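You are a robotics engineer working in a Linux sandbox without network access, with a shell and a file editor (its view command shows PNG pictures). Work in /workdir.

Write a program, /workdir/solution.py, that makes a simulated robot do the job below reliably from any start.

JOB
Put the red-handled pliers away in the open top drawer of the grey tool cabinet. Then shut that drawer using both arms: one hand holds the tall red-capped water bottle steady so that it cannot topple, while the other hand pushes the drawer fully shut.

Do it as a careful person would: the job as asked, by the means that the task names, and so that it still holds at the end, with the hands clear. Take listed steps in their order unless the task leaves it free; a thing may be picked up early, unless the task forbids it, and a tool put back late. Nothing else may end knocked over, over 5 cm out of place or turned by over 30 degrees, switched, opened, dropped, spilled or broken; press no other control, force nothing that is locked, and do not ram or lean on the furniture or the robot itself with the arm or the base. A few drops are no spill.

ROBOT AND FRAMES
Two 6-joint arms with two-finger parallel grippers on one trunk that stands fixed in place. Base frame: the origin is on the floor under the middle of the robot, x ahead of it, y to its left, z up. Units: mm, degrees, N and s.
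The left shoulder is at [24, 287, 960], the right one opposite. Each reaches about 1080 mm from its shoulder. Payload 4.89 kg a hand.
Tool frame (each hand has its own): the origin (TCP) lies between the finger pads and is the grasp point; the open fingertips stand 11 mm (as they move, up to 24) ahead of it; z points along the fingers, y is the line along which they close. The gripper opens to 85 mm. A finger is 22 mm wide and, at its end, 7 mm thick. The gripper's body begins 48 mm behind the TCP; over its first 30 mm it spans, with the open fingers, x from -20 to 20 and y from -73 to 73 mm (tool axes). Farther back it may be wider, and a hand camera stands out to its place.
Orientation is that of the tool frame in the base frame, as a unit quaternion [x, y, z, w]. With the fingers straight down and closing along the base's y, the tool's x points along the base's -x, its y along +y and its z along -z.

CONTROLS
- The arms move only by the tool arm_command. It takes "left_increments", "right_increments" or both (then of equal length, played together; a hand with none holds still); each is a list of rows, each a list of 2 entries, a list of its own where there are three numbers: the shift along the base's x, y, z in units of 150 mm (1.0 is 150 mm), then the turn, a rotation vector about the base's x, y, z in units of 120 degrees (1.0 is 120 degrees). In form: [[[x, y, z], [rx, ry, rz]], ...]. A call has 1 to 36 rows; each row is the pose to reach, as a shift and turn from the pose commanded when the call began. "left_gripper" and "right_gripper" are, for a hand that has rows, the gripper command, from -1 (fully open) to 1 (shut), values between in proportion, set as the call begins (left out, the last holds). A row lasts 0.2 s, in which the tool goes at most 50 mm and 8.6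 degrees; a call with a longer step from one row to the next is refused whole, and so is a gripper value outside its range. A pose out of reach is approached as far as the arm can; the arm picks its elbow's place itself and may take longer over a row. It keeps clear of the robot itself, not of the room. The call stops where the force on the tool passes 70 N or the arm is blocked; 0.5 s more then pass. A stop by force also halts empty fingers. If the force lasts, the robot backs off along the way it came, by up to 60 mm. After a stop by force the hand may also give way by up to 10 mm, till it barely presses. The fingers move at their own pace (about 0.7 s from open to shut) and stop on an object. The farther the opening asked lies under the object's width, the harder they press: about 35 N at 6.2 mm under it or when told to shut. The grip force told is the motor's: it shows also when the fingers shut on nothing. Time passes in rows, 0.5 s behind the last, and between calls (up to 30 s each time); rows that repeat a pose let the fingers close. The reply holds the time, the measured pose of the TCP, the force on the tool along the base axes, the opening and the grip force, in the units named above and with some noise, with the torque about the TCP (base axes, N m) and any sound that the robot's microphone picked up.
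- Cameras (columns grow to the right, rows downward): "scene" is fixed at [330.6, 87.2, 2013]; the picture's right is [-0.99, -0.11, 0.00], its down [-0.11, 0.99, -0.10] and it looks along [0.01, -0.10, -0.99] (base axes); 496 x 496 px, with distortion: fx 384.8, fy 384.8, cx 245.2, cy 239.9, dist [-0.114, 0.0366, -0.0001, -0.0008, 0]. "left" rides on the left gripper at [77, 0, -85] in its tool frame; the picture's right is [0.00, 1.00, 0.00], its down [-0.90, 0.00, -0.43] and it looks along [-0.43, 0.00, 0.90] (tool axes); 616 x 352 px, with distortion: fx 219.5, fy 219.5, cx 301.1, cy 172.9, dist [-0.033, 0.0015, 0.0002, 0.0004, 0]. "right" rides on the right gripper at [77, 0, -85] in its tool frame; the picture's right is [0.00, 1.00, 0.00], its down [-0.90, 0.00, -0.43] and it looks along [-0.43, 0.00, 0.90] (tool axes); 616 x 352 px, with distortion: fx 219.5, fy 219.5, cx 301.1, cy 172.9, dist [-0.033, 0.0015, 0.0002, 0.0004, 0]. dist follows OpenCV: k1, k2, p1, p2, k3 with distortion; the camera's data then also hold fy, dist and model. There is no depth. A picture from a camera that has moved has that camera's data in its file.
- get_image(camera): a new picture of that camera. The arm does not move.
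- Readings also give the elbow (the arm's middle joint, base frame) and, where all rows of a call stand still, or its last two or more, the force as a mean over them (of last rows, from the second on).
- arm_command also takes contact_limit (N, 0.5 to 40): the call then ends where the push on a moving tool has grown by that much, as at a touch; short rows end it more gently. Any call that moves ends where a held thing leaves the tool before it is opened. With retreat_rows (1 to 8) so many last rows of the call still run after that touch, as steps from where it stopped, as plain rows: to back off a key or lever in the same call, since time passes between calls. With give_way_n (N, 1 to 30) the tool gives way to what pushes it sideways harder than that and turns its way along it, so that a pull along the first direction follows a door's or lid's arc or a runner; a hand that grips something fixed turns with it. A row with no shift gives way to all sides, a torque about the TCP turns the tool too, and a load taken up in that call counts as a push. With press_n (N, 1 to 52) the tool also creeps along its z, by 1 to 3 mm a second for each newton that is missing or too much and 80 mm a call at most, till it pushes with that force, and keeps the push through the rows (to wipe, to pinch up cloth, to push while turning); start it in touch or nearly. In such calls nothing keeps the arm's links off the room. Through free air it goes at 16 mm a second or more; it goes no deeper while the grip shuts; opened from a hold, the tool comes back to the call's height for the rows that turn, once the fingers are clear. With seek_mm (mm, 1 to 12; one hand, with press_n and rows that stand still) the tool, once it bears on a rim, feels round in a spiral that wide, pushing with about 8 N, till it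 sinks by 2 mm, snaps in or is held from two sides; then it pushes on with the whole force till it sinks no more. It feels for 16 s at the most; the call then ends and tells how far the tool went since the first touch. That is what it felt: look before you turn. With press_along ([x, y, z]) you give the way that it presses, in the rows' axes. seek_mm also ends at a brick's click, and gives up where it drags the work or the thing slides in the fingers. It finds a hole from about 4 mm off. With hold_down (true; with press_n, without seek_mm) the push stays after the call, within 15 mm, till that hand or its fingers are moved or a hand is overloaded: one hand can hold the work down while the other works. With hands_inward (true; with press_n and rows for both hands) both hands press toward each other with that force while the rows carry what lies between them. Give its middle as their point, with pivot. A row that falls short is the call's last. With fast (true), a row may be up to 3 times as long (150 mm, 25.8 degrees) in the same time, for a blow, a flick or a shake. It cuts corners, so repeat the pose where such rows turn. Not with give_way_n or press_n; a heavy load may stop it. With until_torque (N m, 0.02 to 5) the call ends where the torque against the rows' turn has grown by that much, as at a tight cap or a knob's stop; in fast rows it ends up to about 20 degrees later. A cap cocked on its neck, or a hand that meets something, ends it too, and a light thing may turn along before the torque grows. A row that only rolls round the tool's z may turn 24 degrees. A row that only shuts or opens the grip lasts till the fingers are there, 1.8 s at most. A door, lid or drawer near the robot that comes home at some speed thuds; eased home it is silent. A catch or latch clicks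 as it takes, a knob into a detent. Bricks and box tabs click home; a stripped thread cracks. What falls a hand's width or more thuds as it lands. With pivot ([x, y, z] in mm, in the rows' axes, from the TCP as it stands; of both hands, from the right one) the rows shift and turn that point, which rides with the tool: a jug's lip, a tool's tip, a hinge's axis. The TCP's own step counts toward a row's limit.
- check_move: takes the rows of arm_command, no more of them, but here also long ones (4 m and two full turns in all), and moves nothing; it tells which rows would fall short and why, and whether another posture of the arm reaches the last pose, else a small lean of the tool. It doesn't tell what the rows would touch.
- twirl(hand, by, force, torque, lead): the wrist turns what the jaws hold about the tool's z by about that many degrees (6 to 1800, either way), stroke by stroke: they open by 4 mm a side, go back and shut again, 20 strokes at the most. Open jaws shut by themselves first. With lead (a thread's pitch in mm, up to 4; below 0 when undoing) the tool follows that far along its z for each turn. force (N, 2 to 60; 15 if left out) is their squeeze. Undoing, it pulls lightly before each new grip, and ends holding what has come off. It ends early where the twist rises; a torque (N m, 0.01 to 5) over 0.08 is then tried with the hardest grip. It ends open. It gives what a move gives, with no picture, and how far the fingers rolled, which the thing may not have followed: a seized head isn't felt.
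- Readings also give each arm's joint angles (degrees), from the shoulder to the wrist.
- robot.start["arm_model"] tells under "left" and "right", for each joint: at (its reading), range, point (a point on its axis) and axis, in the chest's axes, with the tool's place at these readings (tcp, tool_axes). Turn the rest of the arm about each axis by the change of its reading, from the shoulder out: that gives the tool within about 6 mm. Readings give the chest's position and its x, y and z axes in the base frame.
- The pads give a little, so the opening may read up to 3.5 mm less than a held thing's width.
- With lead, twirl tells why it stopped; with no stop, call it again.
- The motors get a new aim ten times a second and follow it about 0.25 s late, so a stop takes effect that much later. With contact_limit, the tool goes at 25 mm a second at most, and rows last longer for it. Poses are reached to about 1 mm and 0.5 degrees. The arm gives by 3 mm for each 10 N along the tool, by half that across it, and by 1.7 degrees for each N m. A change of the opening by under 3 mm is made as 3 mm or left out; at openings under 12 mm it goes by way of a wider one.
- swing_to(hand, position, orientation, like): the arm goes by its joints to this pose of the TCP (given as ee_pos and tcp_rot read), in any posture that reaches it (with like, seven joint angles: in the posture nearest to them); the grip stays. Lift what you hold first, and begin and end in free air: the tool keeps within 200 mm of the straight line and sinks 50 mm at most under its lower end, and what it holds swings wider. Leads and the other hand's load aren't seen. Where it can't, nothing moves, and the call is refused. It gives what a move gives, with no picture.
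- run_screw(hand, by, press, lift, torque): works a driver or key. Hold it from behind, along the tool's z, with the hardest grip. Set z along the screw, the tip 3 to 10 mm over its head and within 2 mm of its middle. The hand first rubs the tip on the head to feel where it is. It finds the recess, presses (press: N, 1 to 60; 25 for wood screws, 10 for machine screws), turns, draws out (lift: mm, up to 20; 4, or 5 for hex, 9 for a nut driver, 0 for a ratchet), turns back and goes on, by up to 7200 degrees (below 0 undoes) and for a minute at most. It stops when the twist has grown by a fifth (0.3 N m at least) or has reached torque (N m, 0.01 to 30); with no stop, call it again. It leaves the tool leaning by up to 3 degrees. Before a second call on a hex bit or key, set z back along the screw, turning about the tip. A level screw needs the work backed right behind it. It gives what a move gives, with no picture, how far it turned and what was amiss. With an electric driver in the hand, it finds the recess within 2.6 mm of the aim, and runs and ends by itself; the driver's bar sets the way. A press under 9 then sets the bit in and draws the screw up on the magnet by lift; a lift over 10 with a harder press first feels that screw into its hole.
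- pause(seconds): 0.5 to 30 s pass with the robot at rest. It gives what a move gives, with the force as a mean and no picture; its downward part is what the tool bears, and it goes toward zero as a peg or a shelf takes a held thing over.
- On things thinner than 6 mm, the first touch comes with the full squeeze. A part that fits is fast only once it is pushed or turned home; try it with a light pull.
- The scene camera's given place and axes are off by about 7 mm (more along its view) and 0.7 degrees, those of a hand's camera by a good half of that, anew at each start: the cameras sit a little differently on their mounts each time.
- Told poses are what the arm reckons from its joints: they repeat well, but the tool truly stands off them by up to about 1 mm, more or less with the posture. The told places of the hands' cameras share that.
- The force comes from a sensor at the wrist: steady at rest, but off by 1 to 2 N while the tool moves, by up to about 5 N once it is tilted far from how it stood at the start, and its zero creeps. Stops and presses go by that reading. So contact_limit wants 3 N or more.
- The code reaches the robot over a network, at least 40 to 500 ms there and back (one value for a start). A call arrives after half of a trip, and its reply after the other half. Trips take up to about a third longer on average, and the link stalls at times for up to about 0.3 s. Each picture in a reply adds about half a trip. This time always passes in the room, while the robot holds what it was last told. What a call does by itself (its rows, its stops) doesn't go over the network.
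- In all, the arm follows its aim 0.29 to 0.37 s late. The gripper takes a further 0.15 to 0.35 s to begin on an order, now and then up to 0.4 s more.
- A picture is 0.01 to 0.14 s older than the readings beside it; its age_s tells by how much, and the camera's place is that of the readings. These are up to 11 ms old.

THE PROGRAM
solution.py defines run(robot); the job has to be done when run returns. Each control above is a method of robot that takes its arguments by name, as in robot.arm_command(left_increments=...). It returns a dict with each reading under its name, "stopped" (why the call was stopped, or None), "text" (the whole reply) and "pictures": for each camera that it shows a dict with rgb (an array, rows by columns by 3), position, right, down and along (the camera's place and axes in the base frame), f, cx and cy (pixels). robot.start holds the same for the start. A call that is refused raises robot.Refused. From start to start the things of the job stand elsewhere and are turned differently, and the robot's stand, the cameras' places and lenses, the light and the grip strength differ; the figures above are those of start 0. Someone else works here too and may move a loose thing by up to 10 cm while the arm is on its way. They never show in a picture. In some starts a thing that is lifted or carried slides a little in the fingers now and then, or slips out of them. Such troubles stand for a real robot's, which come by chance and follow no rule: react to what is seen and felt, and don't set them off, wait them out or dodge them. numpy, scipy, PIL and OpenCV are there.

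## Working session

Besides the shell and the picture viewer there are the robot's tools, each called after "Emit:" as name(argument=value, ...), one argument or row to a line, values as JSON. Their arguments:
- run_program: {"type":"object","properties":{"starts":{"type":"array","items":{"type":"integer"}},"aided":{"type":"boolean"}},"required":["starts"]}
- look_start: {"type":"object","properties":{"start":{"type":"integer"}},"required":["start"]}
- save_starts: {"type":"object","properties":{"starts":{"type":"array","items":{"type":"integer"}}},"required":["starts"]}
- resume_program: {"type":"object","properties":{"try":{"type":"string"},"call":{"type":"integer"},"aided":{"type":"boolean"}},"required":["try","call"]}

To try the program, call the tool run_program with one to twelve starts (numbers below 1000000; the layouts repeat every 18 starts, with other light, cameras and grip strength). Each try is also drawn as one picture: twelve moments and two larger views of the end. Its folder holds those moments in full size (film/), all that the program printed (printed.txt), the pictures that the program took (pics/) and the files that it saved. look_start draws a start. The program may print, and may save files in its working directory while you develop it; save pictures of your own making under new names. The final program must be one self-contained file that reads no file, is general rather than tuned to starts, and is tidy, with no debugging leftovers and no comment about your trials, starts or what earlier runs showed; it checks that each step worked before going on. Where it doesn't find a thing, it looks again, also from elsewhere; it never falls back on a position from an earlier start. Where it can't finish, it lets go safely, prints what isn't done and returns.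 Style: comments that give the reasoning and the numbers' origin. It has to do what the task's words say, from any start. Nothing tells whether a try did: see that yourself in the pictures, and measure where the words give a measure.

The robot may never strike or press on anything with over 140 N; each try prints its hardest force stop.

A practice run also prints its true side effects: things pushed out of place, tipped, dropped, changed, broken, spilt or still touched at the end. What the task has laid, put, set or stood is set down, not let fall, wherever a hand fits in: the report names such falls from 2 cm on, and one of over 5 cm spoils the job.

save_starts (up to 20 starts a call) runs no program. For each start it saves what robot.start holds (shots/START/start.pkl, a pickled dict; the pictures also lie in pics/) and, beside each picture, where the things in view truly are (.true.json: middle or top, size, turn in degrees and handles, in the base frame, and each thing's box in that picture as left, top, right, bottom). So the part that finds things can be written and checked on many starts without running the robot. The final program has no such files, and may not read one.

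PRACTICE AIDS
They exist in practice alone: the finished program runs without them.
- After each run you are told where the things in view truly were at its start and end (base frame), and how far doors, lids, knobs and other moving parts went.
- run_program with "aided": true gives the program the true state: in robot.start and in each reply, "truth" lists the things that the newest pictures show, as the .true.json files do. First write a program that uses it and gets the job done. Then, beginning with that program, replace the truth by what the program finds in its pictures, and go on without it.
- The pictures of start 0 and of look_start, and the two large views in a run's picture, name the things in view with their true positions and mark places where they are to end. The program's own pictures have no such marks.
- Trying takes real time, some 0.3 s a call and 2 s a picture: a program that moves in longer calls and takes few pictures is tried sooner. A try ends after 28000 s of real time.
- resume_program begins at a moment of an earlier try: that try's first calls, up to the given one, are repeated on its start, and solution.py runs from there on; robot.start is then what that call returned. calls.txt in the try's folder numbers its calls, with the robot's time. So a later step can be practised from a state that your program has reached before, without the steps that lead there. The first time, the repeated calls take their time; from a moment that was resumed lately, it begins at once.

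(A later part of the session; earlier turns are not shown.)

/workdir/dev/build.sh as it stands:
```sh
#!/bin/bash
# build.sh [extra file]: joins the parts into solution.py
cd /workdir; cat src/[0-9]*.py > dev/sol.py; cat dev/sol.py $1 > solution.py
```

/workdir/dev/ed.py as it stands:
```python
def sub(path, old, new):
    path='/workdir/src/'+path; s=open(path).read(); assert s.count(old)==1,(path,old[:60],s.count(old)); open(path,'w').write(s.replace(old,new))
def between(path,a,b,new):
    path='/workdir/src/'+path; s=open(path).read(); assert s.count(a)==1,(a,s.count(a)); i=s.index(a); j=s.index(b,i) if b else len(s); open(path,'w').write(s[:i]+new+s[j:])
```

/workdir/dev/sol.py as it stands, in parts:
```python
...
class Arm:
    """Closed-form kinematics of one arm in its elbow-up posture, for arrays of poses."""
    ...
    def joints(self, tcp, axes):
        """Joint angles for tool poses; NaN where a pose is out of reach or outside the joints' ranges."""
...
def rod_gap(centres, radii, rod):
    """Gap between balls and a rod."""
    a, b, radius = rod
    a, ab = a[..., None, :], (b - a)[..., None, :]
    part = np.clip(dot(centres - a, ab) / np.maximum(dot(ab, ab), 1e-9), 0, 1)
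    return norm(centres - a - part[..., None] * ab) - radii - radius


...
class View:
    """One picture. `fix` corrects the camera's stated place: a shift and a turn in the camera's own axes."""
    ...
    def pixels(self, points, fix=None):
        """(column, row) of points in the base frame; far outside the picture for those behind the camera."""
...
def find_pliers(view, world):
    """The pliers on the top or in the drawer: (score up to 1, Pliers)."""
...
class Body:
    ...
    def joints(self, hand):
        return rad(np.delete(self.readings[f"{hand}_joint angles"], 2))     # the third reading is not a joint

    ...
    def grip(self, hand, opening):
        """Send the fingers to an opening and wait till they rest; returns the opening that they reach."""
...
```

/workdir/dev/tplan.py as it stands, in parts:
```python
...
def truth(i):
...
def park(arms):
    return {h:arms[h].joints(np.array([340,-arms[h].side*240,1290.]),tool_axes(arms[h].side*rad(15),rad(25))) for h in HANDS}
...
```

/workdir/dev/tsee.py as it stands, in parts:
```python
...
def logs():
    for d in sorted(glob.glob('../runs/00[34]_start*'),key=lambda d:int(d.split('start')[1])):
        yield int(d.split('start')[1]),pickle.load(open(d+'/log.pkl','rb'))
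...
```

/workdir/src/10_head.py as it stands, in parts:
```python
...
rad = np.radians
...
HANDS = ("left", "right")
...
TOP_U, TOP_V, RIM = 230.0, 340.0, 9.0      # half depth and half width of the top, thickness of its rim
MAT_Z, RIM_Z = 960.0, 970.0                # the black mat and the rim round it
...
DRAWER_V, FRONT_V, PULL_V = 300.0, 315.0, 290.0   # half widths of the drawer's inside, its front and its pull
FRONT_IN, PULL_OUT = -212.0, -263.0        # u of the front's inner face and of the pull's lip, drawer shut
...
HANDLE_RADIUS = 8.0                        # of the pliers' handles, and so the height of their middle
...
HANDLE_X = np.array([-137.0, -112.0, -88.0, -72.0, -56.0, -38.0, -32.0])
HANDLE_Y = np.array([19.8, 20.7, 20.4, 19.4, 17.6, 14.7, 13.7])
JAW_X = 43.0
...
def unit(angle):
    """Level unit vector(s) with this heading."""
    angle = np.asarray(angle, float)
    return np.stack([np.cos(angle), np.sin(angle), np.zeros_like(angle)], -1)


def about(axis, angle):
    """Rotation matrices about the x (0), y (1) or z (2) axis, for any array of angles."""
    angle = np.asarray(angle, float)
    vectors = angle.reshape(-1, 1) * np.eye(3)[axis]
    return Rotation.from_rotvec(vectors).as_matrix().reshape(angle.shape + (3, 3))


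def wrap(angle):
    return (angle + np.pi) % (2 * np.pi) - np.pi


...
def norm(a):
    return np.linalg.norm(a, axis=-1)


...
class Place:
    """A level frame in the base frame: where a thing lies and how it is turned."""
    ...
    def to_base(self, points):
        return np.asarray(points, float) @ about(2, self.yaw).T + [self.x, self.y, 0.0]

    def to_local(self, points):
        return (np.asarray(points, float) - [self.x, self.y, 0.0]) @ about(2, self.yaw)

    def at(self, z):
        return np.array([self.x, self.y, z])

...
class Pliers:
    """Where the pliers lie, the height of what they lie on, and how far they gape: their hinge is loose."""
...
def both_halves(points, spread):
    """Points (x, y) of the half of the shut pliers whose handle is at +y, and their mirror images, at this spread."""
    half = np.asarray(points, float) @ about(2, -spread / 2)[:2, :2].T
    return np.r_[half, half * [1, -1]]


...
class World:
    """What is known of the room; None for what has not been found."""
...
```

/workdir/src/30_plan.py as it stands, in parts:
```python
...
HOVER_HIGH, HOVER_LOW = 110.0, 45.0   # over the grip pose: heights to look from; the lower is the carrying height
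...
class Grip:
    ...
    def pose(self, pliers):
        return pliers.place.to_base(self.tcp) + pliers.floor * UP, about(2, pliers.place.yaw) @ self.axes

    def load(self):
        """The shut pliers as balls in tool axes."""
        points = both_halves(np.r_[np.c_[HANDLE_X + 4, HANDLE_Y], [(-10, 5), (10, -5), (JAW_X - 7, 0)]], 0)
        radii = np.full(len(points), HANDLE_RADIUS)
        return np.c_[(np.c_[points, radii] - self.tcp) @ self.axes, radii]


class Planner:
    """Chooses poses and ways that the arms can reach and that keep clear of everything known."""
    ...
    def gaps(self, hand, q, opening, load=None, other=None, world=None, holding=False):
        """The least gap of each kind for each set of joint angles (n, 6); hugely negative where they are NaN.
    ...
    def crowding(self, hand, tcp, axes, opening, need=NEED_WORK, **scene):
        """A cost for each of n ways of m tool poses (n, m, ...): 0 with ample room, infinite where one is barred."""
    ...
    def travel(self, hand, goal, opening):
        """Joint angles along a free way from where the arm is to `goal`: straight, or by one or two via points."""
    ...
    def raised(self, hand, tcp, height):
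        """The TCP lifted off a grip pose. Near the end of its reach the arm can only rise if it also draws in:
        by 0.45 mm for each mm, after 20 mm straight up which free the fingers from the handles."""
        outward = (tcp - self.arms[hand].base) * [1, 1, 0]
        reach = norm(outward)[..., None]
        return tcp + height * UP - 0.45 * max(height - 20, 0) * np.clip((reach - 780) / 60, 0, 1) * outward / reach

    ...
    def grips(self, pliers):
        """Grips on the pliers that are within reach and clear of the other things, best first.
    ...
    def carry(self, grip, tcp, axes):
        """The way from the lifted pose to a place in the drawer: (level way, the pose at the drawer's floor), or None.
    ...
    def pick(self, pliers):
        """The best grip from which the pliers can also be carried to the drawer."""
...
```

Emit:
run_program(
  starts=[2,0],
)

```text
start 2: the program ran to its end; ended at 143 s after 61 calls; force stops 0; side effects: none; picture: runs/005_start2/film.png
truly, at the start (base frame, mm): pliers middle [921.0, -36.0, 968.0], turned 48.0 degrees; top tool cabinet drawer inside top [619.0, 17.0, 852.0], turned -135.0 degrees; deionized water bottle middle [789.0, -225.0, 1081.0], turned 6.0 degrees; top tool cabinet drawer middle [556.0, 80.0, 872.0], slid to 250.0 (shut 0.0, open 375.0); lid middle [789.0, -225.0, 1195.0], turned 6.0 degrees
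truly, at the end (base frame, mm): deionized water bottle middle [789.0, -225.0, 1081.0], turned 7.0 degrees; top tool cabinet drawer middle [733.0, -96.0, 872.0], slid to -0.0 (shut 0.0, open 375.0)
truly, parts that move: top tool cabinet drawer slides from 0 (shut) to 375 (open) mm: 250 at the start, 0 to 250 on the way, -0 at the end; second tool cabinet drawer slides from 0 (shut) to 375 (open) mm: 0 at the start, 0 to 0 on the way, 0 at the end; third tool cabinet drawer slides from 0 (shut) to 375 (open) mm: 0 at the start, 0 to 0 on the way, 0 at the end; fourth tool cabinet drawer slides from 0 (shut) to 375 (open) mm: 0 at the start, 0 to 0 on the way, 0 at the end
cabinet 0.9324588 [np.float64(1.0), np.float64(0.9285714285714286), np.float64(0.875)] 249.80387375090106
pliers scene 0.8 [9.465e+02 5.900e+00 4.780e+01 9.600e+02 4.000e-01]
grip left [-52.9   2.8  27.7] [[0.77, -0.17, 0.62], [-0.06, -0.98, -0.2], [0.64, 0.12, -0.76]] 85.0 52.63088304109739
pliers left 0.98 [9.483e+02 7.100e+00 4.810e+01 9.600e+02 2.000e-01]
down None [-9.00308184  5.22823789 45.07590798] [-0.5, 2.3, -3.7]
pliers left 0.84 [948.6   7.   47.8 960.    0. ]
down None [ 0.11640503  0.1779784  -0.32409202] [-0.8, 2.6, -3.6]
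width 49.3 [-0.4, 2.8, -3.1] 35.1
pliers left 0.89 [949.9   5.7  45.6 960.    0. ]
lift None 49.3 [-0.3, 2.6, -5.8] [-0.02, -0.43, -0.18]
carry None 49.3 [-0.2, 2.1, -6.2] [0.03, -0.47, -0.15]
lower None 49.3
set None [-0.2977767  -0.25141421  0.1       ] 49.3 [-1.7, 3.7, 4.2]
pliers left 0.87 [6.291e+02 1.288e+02 4.810e+01 8.520e+02 1.000e-01]
bottle 0.7804878048780488 Place(x=np.float64(792.9427477487297), y=np.float64(-223.11657872417828), yaw=0.0) Place(x=np.float64(791.9517540353252), y=np.float64(-223.93524680394933), yaw=0.0)
bottle 0.831191088260497 Place(x=np.float64(793.1012563237888), y=np.float64(-223.2802655337165), yaw=0.0) Place(x=np.float64(792.9427477487297), y=np.float64(-223.11657872417828), yaw=0.0)
in None [-0.40558038 -0.5672718  -0.1       ] [1.1, -0.2, -1.5]
width 74.4 [1.3, -1.2, -0.4] 29.2
push -120 None -120.83596540821691 [-2.3, 3.6, 0.3] [1.8, -1.1, -0.5] 
push -40 None -40.647663446072784 [-3.9, 2.3, -0.4] [1.4, -0.8, -0.7] 
push -20 None -19.643259045205756 [-2.9, 2.8, 0.3] [1.8, -0.4, -1.1] 
push -10 None -9.037413735800802 [-0.4, 0.2, -0.3] [1.4, -0.6, -0.6] 
push -5 None -5.223597628953467 [-0.4, 0.5, -0.3] [1.3, -0.1, -0.4] allow a turn about the tool's z of: [150.0, -190.0]
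chest position: [0.0, -0.0, 959.9]
chest axes: [[1.0, 0.0, 0.0], [0.0, 1.0, 0.0], [0.0, 0.0, 1.0]]
push 0 None 0.08513735117766244 [-0.3, 0.1, -0.1] [1.2, -0.3, -0.5] allow a turn about the tool's z of: [150.0, -190.0]
chest position: [0.0, -0.0, 959.9]
chest axes: [[1.0, 0.0, 0.0], [0.0, 1.0, 0.0], [0.0, 0.0, 1.0]]
push 6 None 1.004043674898933 [-12.3, 11.3, 2.5] [2.0, -1.0, -1.3] bout the tool's z of: [150.0, -190.0]
chest position: [-0.3, 0.2, 959.9]
chest axes: [[1.0, 0.0, 0.0004], [0.0, 1.0, -0.0003], [-0.0004, 0.0003, 1.0]]
10.0

start 0: the program ran to its end; ended at 193 s after 76 calls; force stops 0; side effects: none; picture: runs/005_start0/film.png
truly, at the start (base frame, mm): pliers middle [594.0, 93.0, 968.0], turned 105.0 degrees; top tool cabinet drawer inside top [426.0, 0.0, 852.0], turned -90.0 degrees; deionized water bottle middle [685.0, -201.0, 1081.0], turned 121.0 degrees; top tool cabinet drawer middle [336.0, 0.0, 872.0], slid to 250.0 (shut 0.0, open 375.0); lid middle [685.0, -201.0, 1195.0], turned 121.0 degrees; marker pen middle [750.0, 57.0, 969.0], turned 90.0 degrees
truly, at the end (base frame, mm): deionized water bottle middle [685.0, -201.0, 1081.0], turned 121.0 degrees; top tool cabinet drawer middle [586.0, 0.0, 872.0], slid to -0.0 (shut 0.0, open 375.0); lid middle [685.0, -201.0, 1195.0], turned 121.0 degrees
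truly, parts that move: top tool cabinet drawer slides from 0 (shut) to 375 (open) mm: 250 at the start, 0 to 250 on the way, -0 at the end; second tool cabinet drawer slides from 0 (shut) to 375 (open) mm: 0 at the start, 0 to 0 on the way, 0 at the end; third tool cabinet drawer slides from 0 (shut) to 375 (open) mm: 0 at the start, 0 to 0 on the way, 0 at the end; fourth tool cabinet drawer slides from 0 (shut) to 375 (open) mm: 0 at the start, 0 to 0 on the way, 0 at the end
0.02, 0.0]
pliers scene 0.72 [5.802e+02 1.249e+02 1.056e+02 9.600e+02 6.000e-01]
grip left [-48.  -0.  22.] [[1.0, -0.0, 0.0], [-0.0, -1.0, 0.0], [0.0, 0.0, -1.0]] 85.0 51.875
pliers left 0.96 [5.781e+02 1.262e+02 1.057e+02 9.600e+02 4.000e-01]
down None [-0.33105143 -0.081066   45.27160283] [1.0, 0.0, 0.0]
pliers left 0.99 [5.793e+02 1.264e+02 1.052e+02 9.600e+02 7.000e-01]
down None [ 0.0604512   0.74372009 -0.72839717] [-0.1, 0.0, 0.4]
width 50.4 [0.1, -0.1, 0.4] 33.0
pliers left 0.98 [579.3 125.  105.8 960.    1.1]
lift None 50.4 [0.2, 0.0, -2.1] [0.03, 0.04, 0.0]
carry None 50.4 [0.2, -0.5, -1.6] [0.11, 0.04, 0.0]
lower None 50.4
set stopped in row 12 (left hand): the force on the tool changed by as much as was asked; the commanded pose now lies on the row's line, as far along as the tool got [ 0.44496063  0.3297883  -0.1       ] 50.4 [0.3, 0.3, -2.5]
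pliers left 0.93 [3.474e+02 8.640e+01 1.054e+02 8.520e+02 2.000e-01]
bottle 0.8226857887874837 Place(x=np.float64(687.0068525192726), y=np.float64(-200.67252964275337), yaw=0.0) Place(x=np.float64(688.0551392363693), y=np.float64(-204.17261870041332), yaw=0.0)
bottle 0.8384476534296029 Place(x=np.float64(687.1454422410868), y=np.float64(-200.78583126609942), yaw=0.0) Place(x=np.float64(687.0068525192726), y=np.float64(-200.67252964275337), yaw=0.0)
in None [0.0283067  0.03738782 0.1       ] [-0.2, 5.4, 3.0]
width 73.7 [-0.7, 6.0, 3.4] 34.9
push -120 None -121.46619381023659 [-3.5, 0.2, 0.7] [-0.3, 5.9, 3.4] 
push -40 None -39.766872379780565 [-3.8, 1.1, 1.0] [-0.4, 6.0, 3.3] 
push -20 None -19.664842675632613 [-2.8, 1.2, 0.1] [-0.5, 5.8, 3.3] 
push -10 None -9.264587312225443 [-0.3, 0.7, 0.6] [-0.5, 5.8, 3.2] 
push -5 None -5.365817841632932 [0.3, 0.2, 0.4] [-0.8, 5.7, 3.1] allow a turn about the tool's z of: [200.0, -150.0]
chest position: [0.0, -0.2, 959.9]
chest axes: [[1.0, 0.0, 0.0], [0.0, 1.0, 0.0], [0.0, 0.0, 1.0]]
push 0 None -2.2640131734166236 [-9.9, -0.3, 2.1] [0.2, 5.7, 3.1] turn about the tool's z of: [200.0, -150.0]
chest position: [-0.2, -0.2, 959.9]
chest axes: [[1.0, 0.0, 0.0003], [0.0, 1.0, 0.0], [-0.0003, 0.0, 1.0]]
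push 6 stopped in row 4 (left hand): the force on the tool changed by as much as was asked; the commanded pose now lies on the row's line, as far along as the tool got -2.06401409243099 [-3.9, -0.9, 1.1] [-1.2, 5.1, 5.1]  row 4 (left hand): the force on the tool changed by as much as was asked; the commanded pose now lies on the row's line, as far along as the tool got
4.0
```

View /workdir/runs/005_start2/film.png

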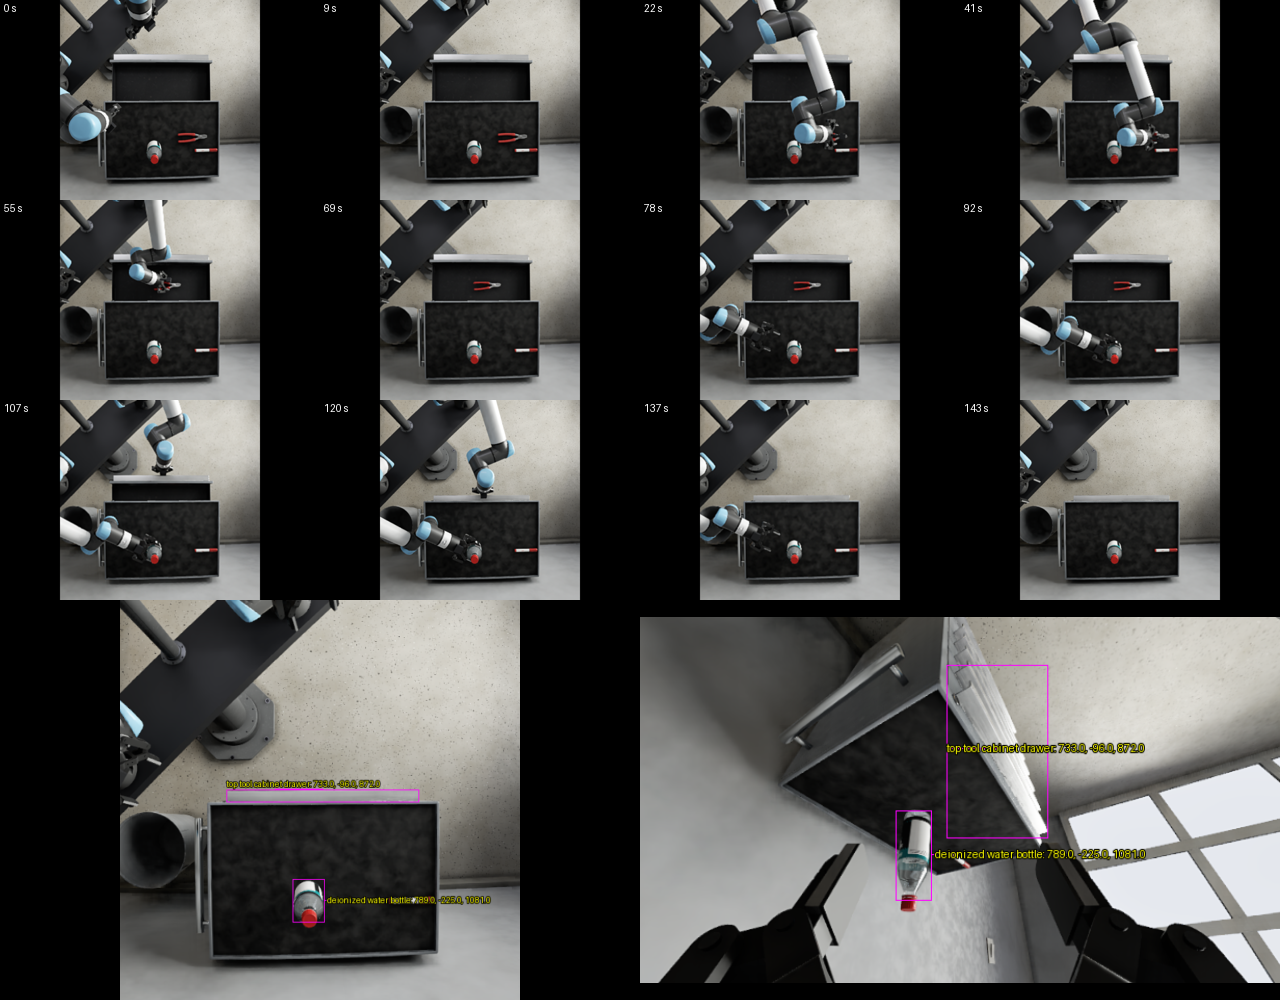

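```bash
cd /workdir/runs/005_start0; ls . pics film; cat calls.txt | cut -c1-170 | tail -50; head -12 printed.txt
```

```text
.:
calls.txt
film
film.png
pics
printed.txt
solution.py

film:
00_0s.png
01_13s.png
02_27s.png
03_48s.png
04_67s.png
05_82s.png
06_102s.png
07_112s.png
08_137s.png
09_168s.png
10_178s.png
11_193s.png

pics:
000_left.json
000_left.png
000_right.json
000_right.png
000_scene.json
000_scene.png
006_scene.json
006_scene.png
007_left.json
007_left.png
008_right.json
008_right.png
009_scene.json
009_scene.png
012_left.json
012_left.png
015_left.json
015_left.png
021_left.json
021_left.png
029_scene.json
029_scene.png
032_left.json
032_left.png
035_left.json
035_left.png
041_left.json
041_left.png
046_left.json
046_left.png
054_left.json
054_left.png
059_scene.json
059_scene.png
062_right.json
062_right.png
064_right.json
064_right.png
085_scene.json
085_scene.png
096_scene.json
096_scene.png
097_left.json
097_left.png
098_right.json
098_right.png
27 67.5 s get_image
28 71.0 s arm_command
29 74.1 s arm_command
30 76.8 s arm_command
31 78.0 s arm_command
32 78.5 s get_image
33 82.4 s arm_command
34 88.1 s arm_command
35 88.6 s get_image
36 92.3 s arm_command
37 95.6 s arm_command
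38 97.2 s arm_command
39 98.5 s arm_command
40 102.4 s arm_command
41 102.9 s get_image
42 108.8 s arm_command
43 110.7 s arm_command
44 112.0 s arm_command
45 112.5 s get_image
46 119.0 s arm_command
47 119.6 s get_image
48 122.2 s arm_command
49 122.6 s get_image
50 124.7 s arm_command
51 128.9 s arm_command
52 131.4 s arm_command
53 132.7 s arm_command
54 135.7 s arm_command
55 137.1 s arm_command
56 141.9 s arm_command
57 146.0 s arm_command
58 153.5 s arm_command
59 158.0 s arm_command
60 160.1 s arm_command
61 161.9 s arm_command
62 163.8 s arm_command
63 165.7 s arm_command
64 167.8 s arm_command
65 168.1 s get_image
66 172.3 s arm_command
67 173.9 s arm_command
68 175.1 s arm_command
69 178.5 s arm_command
70 182.5 s arm_command
71 184.7 s arm_command
72 185.9 s arm_command
73 190.6 s arm_command
74 191.0 s get_image
75 191.8 s get_image
76 192.4 s get_image
cabinet 0.9163295 [np.float64(1.0), np.float64(0.8035714285714286), np.float64(0.7946428571428571)] 250.03552014657095
pliers scene 0.74 [5.768e+02 1.338e+02 1.046e+02 9.600e+02 6.000e-01]
grip left [-48.  -0.  22.] [[1.0, -0.0, 0.0], [-0.0, -1.0, 0.0], [0.0, 0.0, -1.0]] 85.0 51.875
pliers left 0.94 [5.744e+02 1.352e+02 1.048e+02 9.600e+02 8.000e-01]
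down None [-0.18624372 -0.34133327 45.37160283] [-0.1, 0.3, 0.3]
pliers left 0.98 [575.5 135.  104.6 960.    1.1]
down None [ 0.62850101 -0.08125344 -0.52839717] [0.1, -0.3, 0.1]
width 50.8 [0.0, 0.0, 0.3] 34.2
pliers left 0.98 [575.3 134.1 105.1 960.    1.1]
lift stopped in row 7 (left hand): the held thing left the tool; the commanded pose is now the measured one 19.1 [-0.1, 0.0, -0.3] [0.0, -0.02, 0.0]
pliers scene 0.72 [5.802e+02 1.249e+02 1.056e+02 9.600e+02 6.000e-01]
grip left [-48.  -0.  22.] [[1.0, -0.0, 0.0], [-0.0, -1.0, 0.0], [0.0, 0.0, -1.0]] 85.0 51.875
```

```bash
cd /workdir/dev; cat > tstress.py <<'E'
import sys,time,pickle,os
os.environ['OMP_NUM_THREADS']='1'
from tplan import *
from multiprocessing import Pool
def sample_case(k):
    i=k%18; r=np.random.default_rng(k); s,w,pl=truth(i); o=pl.to_base([41,-3.5,0])
    for _ in range(500):
        c=Place(o[0],o[1],pl.yaw).to_base([-47,0,0])+r.uniform(30,100)*unit(r.uniform(0,7)); yaw=pl.yaw+rad(r.uniform(-65,65))
        c=c+47*unit(yaw); P=Pliers(Place(c[0],c[1],yaw),MAT_Z,rad(r.choice([0,0,15,28])))
        pts=both_halves(np.r_[np.c_[HANDLE_X,HANDLE_Y],[(0,5),(20,-5),(40,0)]],P.spread); pts=P.place.to_base(np.c_[pts,0*pts[:,0]+968])
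        L=w.cabinet.to_local(pts)
        if (np.abs(L[:,:2])>(TOP_U-25,TOP_V-25)).any(): continue
        if norm(pts-w.bottle.at(968)).min()<38+8+15: continue
        e=w.marker.to_base([[-58,0,969],[58,0,969]])
        if rod_gap(pts,8,(e[0],e[1],10)).min()<10: continue
        return s,w,P
def one(k):
    s,w,pl=sample_case(k); arms={h:Arm(h,s) for h in HANDS}; Q=park(arms); P=Planner(arms,w,lambda h:Q[h])
    t=time.time(); g=P.pick(pl); t=time.time()-t
    c=pl.place.to_base([-48,0,0]); info=(k,k%18,'reach',[int(norm((c-arms[h].base)[:2])) for h in HANDS],'bottle',int(norm(c-w.bottle.at(0))),'marker',int(norm(c-w.marker.at(0))),'spread',int(np.degrees(pl.spread)),'%.1f'%t)
    if not g: return ('NOGRIP' if not P.grips(pl) else 'NOCARRY',)+info
    tcp,ax=g.pose(pl)
    try: P.travel(g.hand,arms[g.hand].joints(P.raised(g.hand,tcp,HOVER_HIGH),ax),g.opening)
    except Trouble: return ('NOWAY',)+info
    return ('ok',)+info
if __name__=='__main__':
    ks=eval(sys.argv[1])
    with Pool(2) as p: R=p.map(one,ks,1)
    for r in R:
        if r[0]!='ok': print(*r)
    print(len(R),sum(r[0]=='ok' for r in R),'max t',max(float(r[-1]) for r in R),'mean t',np.mean([float(r[-1]) for r in R]))
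E
time timeout 570 python tstress.py "range(144)"
```

```text
NOCARRY 7 7 reach [1044, 1006] bottle 407 marker 142 spread 28 3.5
NOGRIP 41 5 reach [1057, 1004] bottle 323 marker 114 spread 28 0.0
NOCARRY 59 5 reach [1020, 967] bottle 289 marker 111 spread 0 7.7
NOCARRY 61 7 reach [1031, 955] bottle 352 marker 111 spread 14 7.5
NOGRIP 68 14 reach [1062, 1002] bottle 315 marker 123 spread 28 0.0
NOGRIP 86 14 reach [1053, 980] bottle 291 marker 119 spread 0 0.8
NOCARRY 113 5 reach [1022, 962] bottle 283 marker 103 spread 0 6.0
144 137 max t 17.0 mean t 2.027083333333333
real	3m3.671s
user	5m56.529s
sys	0m6.996s
```

```bash
cd /workdir/dev; cat > t2.py <<'E'
from tstress import *
np.set_printoptions(precision=1,suppress=True,linewidth=200)
for k in (7,59,61,113,86,41,68):
    s,w,pl=sample_case(k); arms={h:Arm(h,s) for h in HANDS}; Q=park(arms); P=Planner(arms,w,lambda h:Q[h])
    c=pl.place.to_base([-48,0,0])
    print(k,'cab yaw %.0f'%np.degrees(w.cabinet.yaw),'pl local',w.cabinet.to_local(c),'yaw rel %.0f'%np.degrees(wrap(pl.place.yaw-w.cabinet.yaw)),'to outward',[int(np.degrees(wrap(pl.place.yaw-np.arctan2(*(c-arms[h].base)[1::-1])))) for h in HANDS],'bottle',w.cabinet.to_local(w.bottle.at(0)))
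    G=P.grips(pl); print('  n',len(G),{g.hand for g in G})
    for g in G[:1]+G[-1:]:
        tcp,ax=g.pose(pl); z=g.axes[:,2]; q=arms[g.hand].joints(P.raised(g.hand,tcp,HOVER_LOW),ax)
        print('  ',g.hand,g.tcp,'lean %.0f'%np.degrees(np.arccos(-z[2])),'cam up' if ax[2,0]>0 else 'cam down',np.degrees(q),P.gaps(g.hand,q[None],g.width,load=g.load())[0])
print(vars(arms['left']))
E
python t2.py
```

```text
7 cab yaw -45 pl local [-49.  220.6   0. ] yaw rel -79 to outward [-97, -145] bottle [-123.9 -180.3    0. ]
  n 4 {'right'}
   right [-23.1   0.9  25.5] lean 48 cam up [  4.1  57.4  40.  129.7  52.2 140.6] [45.  46.5 20.9 77.1 95.1]
   right [-23.1   1.9  27. ] lean 48 cam down [  3.6  58.5  37.4 126.   50.2 -38.4] [45.  46.5 26.2 67.9 95.1]
59 cab yaw -45 pl local [-62.7 183.6   0. ] yaw rel -93 to outward [-109, -159] bottle [-122.5  -99.7    0. ]
  n 6 {'right'}
   right [-45.    0.5  24.7] lean 24 cam up [  9.4  62.8  17.5  98.4  73.9 139.7] [45.  75.8 13.5 58.5 94.9]
   right [-44.8   0.1  26.5] lean 24 cam down [  9.2  63.4  16.1  97.   73.  -51.2] [45.  75.8 13.6 62.2 94.9]
61 cab yaw -45 pl local [-45.1 163.3   0. ] yaw rel -92 to outward [-107, -157] bottle [-123.9 -180.3    0. ]
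  n 46 {'right'}
   right [-26.7   1.8  27. ] lean 32 cam up [  4.7  51.6  41.7 113.7  64.6 137.6] [45.  81.7 25.1 79.9 95.1]
   right [-26.1  -0.3  28.5] lean 33 cam up [  5.4  49.6  46.1 119.6  67.  125.6] [45.  80.8 18.3 81.3 95.1]
113 cab yaw -45 pl local [-58.2 176.6   0. ] yaw rel -75 to outward [-90, -140] bottle [-122.5  -99.7    0. ]
  n 29 {'right'}
   right [-43.1   2.8  27.7] lean 41 cam up [  3.4  62.5  21.6  96.5  51.1 120. ] [45.  77.5 15.2 57.7 94.9]
   right [-31.4   4.3  27. ] lean 48 cam up [  0.9  64.7  19.1  88.6  41.8 105.9] [45.  73.3 40.1 56.4 94.9]
86 cab yaw -45 pl local [ 21.9 182.5   0. ] yaw rel 97 to outward [81, 32] bottle [  38.  -108.9    0. ]
  n 0 set()
41 cab yaw -45 pl local [-32.5 211.1   0. ] yaw rel 27 to outward [9, -38] bottle [-122.5  -99.7    0. ]
  n 0 set()
68 cab yaw -45 pl local [ 23.4 206.7   0. ] yaw rel 60 to outward [42, -5] bottle [  38.  -108.9    0. ]
  n 0 set()
{'side': np.float64(-1.0), 'base': array([ 60. , 420.2, 959.9]), 'upper': np.float64(424.9802415012134), 'fore': np.float64(391.99454107984377), 'offset': np.float64(133.99806), 'wrist': np.float64(100.03590999999999), 'tool': np.float64(242.0422), 'low': array([-2.9, -1.6,  0.2, -1.1,  0.4, -3. ]), 'high': array([2.9, 1.9, 2.8, 4.7, 2.8, 3. ])}
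```

```bash
cd /workdir/dev; python - <<'E'
from ed import *
P='30_plan.py'
between(P,"        cost = cost[keep] + self.crowding(grip.hand, column","    def pick(self",'''        cost = cost[keep] + self.crowding(grip.hand, column, turned[keep, None], grip.width + 14, load=load)
        best = np.argsort(cost)[:min(40, np.isfinite(cost).sum())]
        if not len(best):
            return None

        # The ways are cubic curves in (x, y, turn): straight to each of the best places, then ever more bent.
        part = np.linspace(0, 1, 25)[:, None]
        pulls = np.c_[3 * part * (1 - part) ** 2, 3 * part ** 2 * (1 - part)]
        choices = []
        for bend, count in ((0, len(best)), (1, 120), (2, 120), (3, 120)):
            picks = np.resize(best, count)
            bends = pulls @ self.random.normal(0, bend, (count, 2, 3)) * [70, 70, rad(20)]
            way = tcp + part * (above[keep[picks], None] - tcp) + bends * [1, 1, 0]
            way_axes = about(2, turn[keep[picks], None] * part[:, 0] + bends[..., 2]) @ axes
            u, v, _ = np.moveaxis(world.cabinet.to_local(way), -1, 0)
            inside = (np.abs(v) < np.where(u > -TOP_U, TOP_V, DRAWER_V - 60)) & (u > FRONT_IN - world.drawer + 60)
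            total = np.where(inside.all(1), cost[picks] + np.abs(bends[..., :2]).max((1, 2)) / 100, np.inf)
            total += self.crowding(grip.hand, way, way_axes, grip.width, load=load)
            i = np.argmin(total)
            if np.isfinite(total[i]):
                choices.append((total[i], way[i], way_axes[i], ends[keep[picks[i]]]))
                if bend or total[i] < cost.min() + 0.7:
                    break
        return min(choices, key=lambda choice: choice[0])[1:] if choices else None

''')
E
./build.sh; time python tstress.py "[7,59,61,113,0,1,2,3]"; cat > t3.py <<'E'
from tsee import *
from common import loadpic
res=pickle.load(open('fits.pkl','rb'))
for n,log in logs():
    if n>8: break
    fixes,cab,dr=res[n]; w=World(cab,dr); out=[]
    # false scores: blank the pliers out of the parked scene picture, and hand views that look elsewhere
    tag,c,p,pose,tr=log[0]; v=View(c,p,fixes[c]); t=time.time(); sc,pl=find_pliers(v,w); t=time.time()-t
    corners = both_halves([(HANDLE_X[0] - 8, 34), (HANDLE_X[3], 34), (JAW_X + 8, -16)], pl.spread)
    corners = v.pixels(pl.place.to_base(np.c_[corners, np.full(6, pl.floor + HANDLE_RADIUS)]))
    for im in (v.red,v.pale): cv2.fillConvexPoly(im, cv2.convexHull(np.round(corners).astype(np.int32)), 0)
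    out+=[sc,find_pliers(v,w)[0]]
    for tag,c,p,pose,tr in log:
        if tag=='high' and c!='scene':
            v=View(c,p,fixes[c]); corners = both_halves([(HANDLE_X[0] - 8, 34), (HANDLE_X[3], 34), (JAW_X + 8, -16)], pl.spread)
            corners = v.pixels(pl.place.to_base(np.c_[corners, np.full(6, pl.floor + HANDLE_RADIUS)]))
            for im in (v.red,v.pale): cv2.fillConvexPoly(im, cv2.convexHull(np.round(corners).astype(np.int32)), 0)
            out+=[find_pliers(v,w)[0]]
    print(n,['%.2f'%x for x in out],'%.1fs'%t)
E
python t3.py
```

```text
NOCARRY 7 7 reach [1044, 1006] bottle 407 marker 142 spread 28 2.3
NOCARRY 59 5 reach [1020, 967] bottle 289 marker 111 spread 0 4.8
NOCARRY 61 7 reach [1031, 955] bottle 352 marker 111 spread 14 4.4
NOCARRY 113 5 reach [1022, 962] bottle 283 marker 103 spread 0 3.6
8 4 max t 4.8 mean t 2.525
0 ['0.74', '0.32', '0.32'] 1.2s
1 ['0.57', '0.30', '0.33'] 1.1s
2 ['0.79', '0.33', '0.40'] 1.1s
3 ['0.86', '0.33', '0.27'] 1.1s
4 ['0.73', '0.33', '0.33'] 1.1s
5 ['0.82', '0.33', '0.34'] 1.2s
6 ['0.70', '0.33', '0.38'] 1.1s
7 ['0.81', '0.32', '0.27'] 1.1s
8 ['0.78', '0.35', '0.36'] 1.1s
real	0m12.457s
user	0m22.826s
sys	0m1.518s
```

```bash
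cd /workdir/dev; cat > t2.py <<'E'
from tstress import *
np.set_printoptions(precision=1,suppress=True,linewidth=200)
for k in (61,):
    s,w,pl=sample_case(k); arms={h:Arm(h,s) for h in HANDS}; Q=park(arms); P=Planner(arms,w,lambda h:Q[h])
    G=P.grips(pl); g=G[0]; tcp,ax=g.pose(pl); tcp=P.raised(g.hand,tcp,HOVER_LOW)
    oc=P.crowding
    def cr(hand,t,a,o,**kw):
        c=oc(hand,t,a,o,**kw); print(t.shape,np.isfinite(c).sum())
        if t.shape[1]==25 and len(t)<=40:
            q=arms[hand].joints(t[0],a[0]); print(np.c_[w.cabinet.to_local(t[0]),np.degrees(q),P.gaps(hand,q,o,**kw)][::2])
        return c
    P.crowding=cr; P.carry(g,tcp,ax)
E
python t2.py
```

```text
(729, 5, 3) 310
(40, 25, 3) 0
[[ -49.   131.8 1032.     4.7   51.6   41.7  113.7   64.6  137.6   45.    81.7   25.1   79.9   95.1]
 [ -73.6  119.1 1032.     5.5   47.2   49.8  117.8   64.9  138.4   45.    81.7   16.9  101.6   95.1]
 [ -98.3  106.4 1032.     6.3   43.3   56.8  121.2   65.2  139.3   45.    81.7    3.   120.3   95.1]
 [-123.    93.7 1032.     7.2   39.8   62.9  124.3   65.5  140.2   45.    78.7  -20.6  140.6   95.1]
 [-147.6   81.1 1032.     8.1   36.6   68.5  127.    65.8  141.1   45.    60.   -38.9  161.9   95.1]
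 [-172.3   68.4 1032.     9.1   33.6   73.6  129.4   66.2  142.1   45.    43.7  -55.4  184.5   95.1]
 [-197.    55.7 1032.    10.2   30.7   78.3  131.7   66.6  143.2   45.    35.2  -37.2  207.5   95.1]
 [-221.7   43.  1032.    11.3   28.    82.6  133.8   67.1  144.3   45.    35.   -14.9  231.5   95.1]
 [-246.3   30.4 1032.    12.5   25.4   86.7  135.7   67.5  145.5   45.    35.     4.7  256.2   95.1]
 [-271.    17.7 1032.    13.8   22.9   90.5  137.6   68.1  146.8   48.2   38.9   26.2  281.4   95.1]
 [-295.7    5.  1032.    15.2   20.5   94.1  139.2   68.7  148.2   60.6   53.2   44.5  306.6   95.1]
 [-320.4   -7.7 1032.    16.7   18.2   97.4  140.8   69.3  149.6   78.3   72.6   63.8  332.1   95.1]
 [-345.   -20.3 1032.    18.3   16.   100.6  142.3   70.   151.2   98.8   93.9   83.7  358.    95.1]]
(120, 25, 3) 0
(120, 25, 3) 0
(120, 25, 3) 0
```

```bash
cd /workdir/dev; python - <<'E'
from ed import *
P='30_plan.py'
sub(P,"        # The ways are cubic curves in (x, y, turn): straight to each of the best places, then ever more bent.\n",
"        # The ways are cubic curves in (x, y, z, turn): straight to each of the best places, then bent, and last\n        # also arched, for where the wrist has to pass over the bottle.\n")
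sub(P,"for bend, count in ((0, len(best)), (1, 120), (2, 120), (3, 120)):","for bend, arch, count in ((0, 0, len(best)), (1, 0, 120), (2, 0, 120), (1, 1, 120), (2, 2, 120)):")
sub(P,"""            bends = pulls @ self.random.normal(0, bend, (count, 2, 3)) * [70, 70, rad(20)]
            way = tcp + part * (above[keep[picks], None] - tcp) + bends * [1, 1, 0]
""","""            bends = self.random.normal(0, 1, (count, 2, 4)) * [70 * bend, 70 * bend, 90 * arch, rad(20) * bend]
            bends[..., 2] = np.abs(bends[..., 2])
            bends = pulls @ bends
            way = tcp + part * (above[keep[picks], None] - tcp) + bends[..., :3]
""")
sub(P,"part[:, 0] + bends[..., 2]) @ axes","part[:, 0] + bends[..., 3]) @ axes")
sub(P,"np.abs(bends[..., :2]).max((1, 2)) / 100","norm(bends[..., :3]).max(1) / 100")
E
./build.sh; time python tstress.py "[7,59,61,113,0,1,2,3]"
```

```text
8 8 max t 3.0 mean t 1.7125
real	0m9.538s
user	0m17.187s
sys	0m1.141s
```

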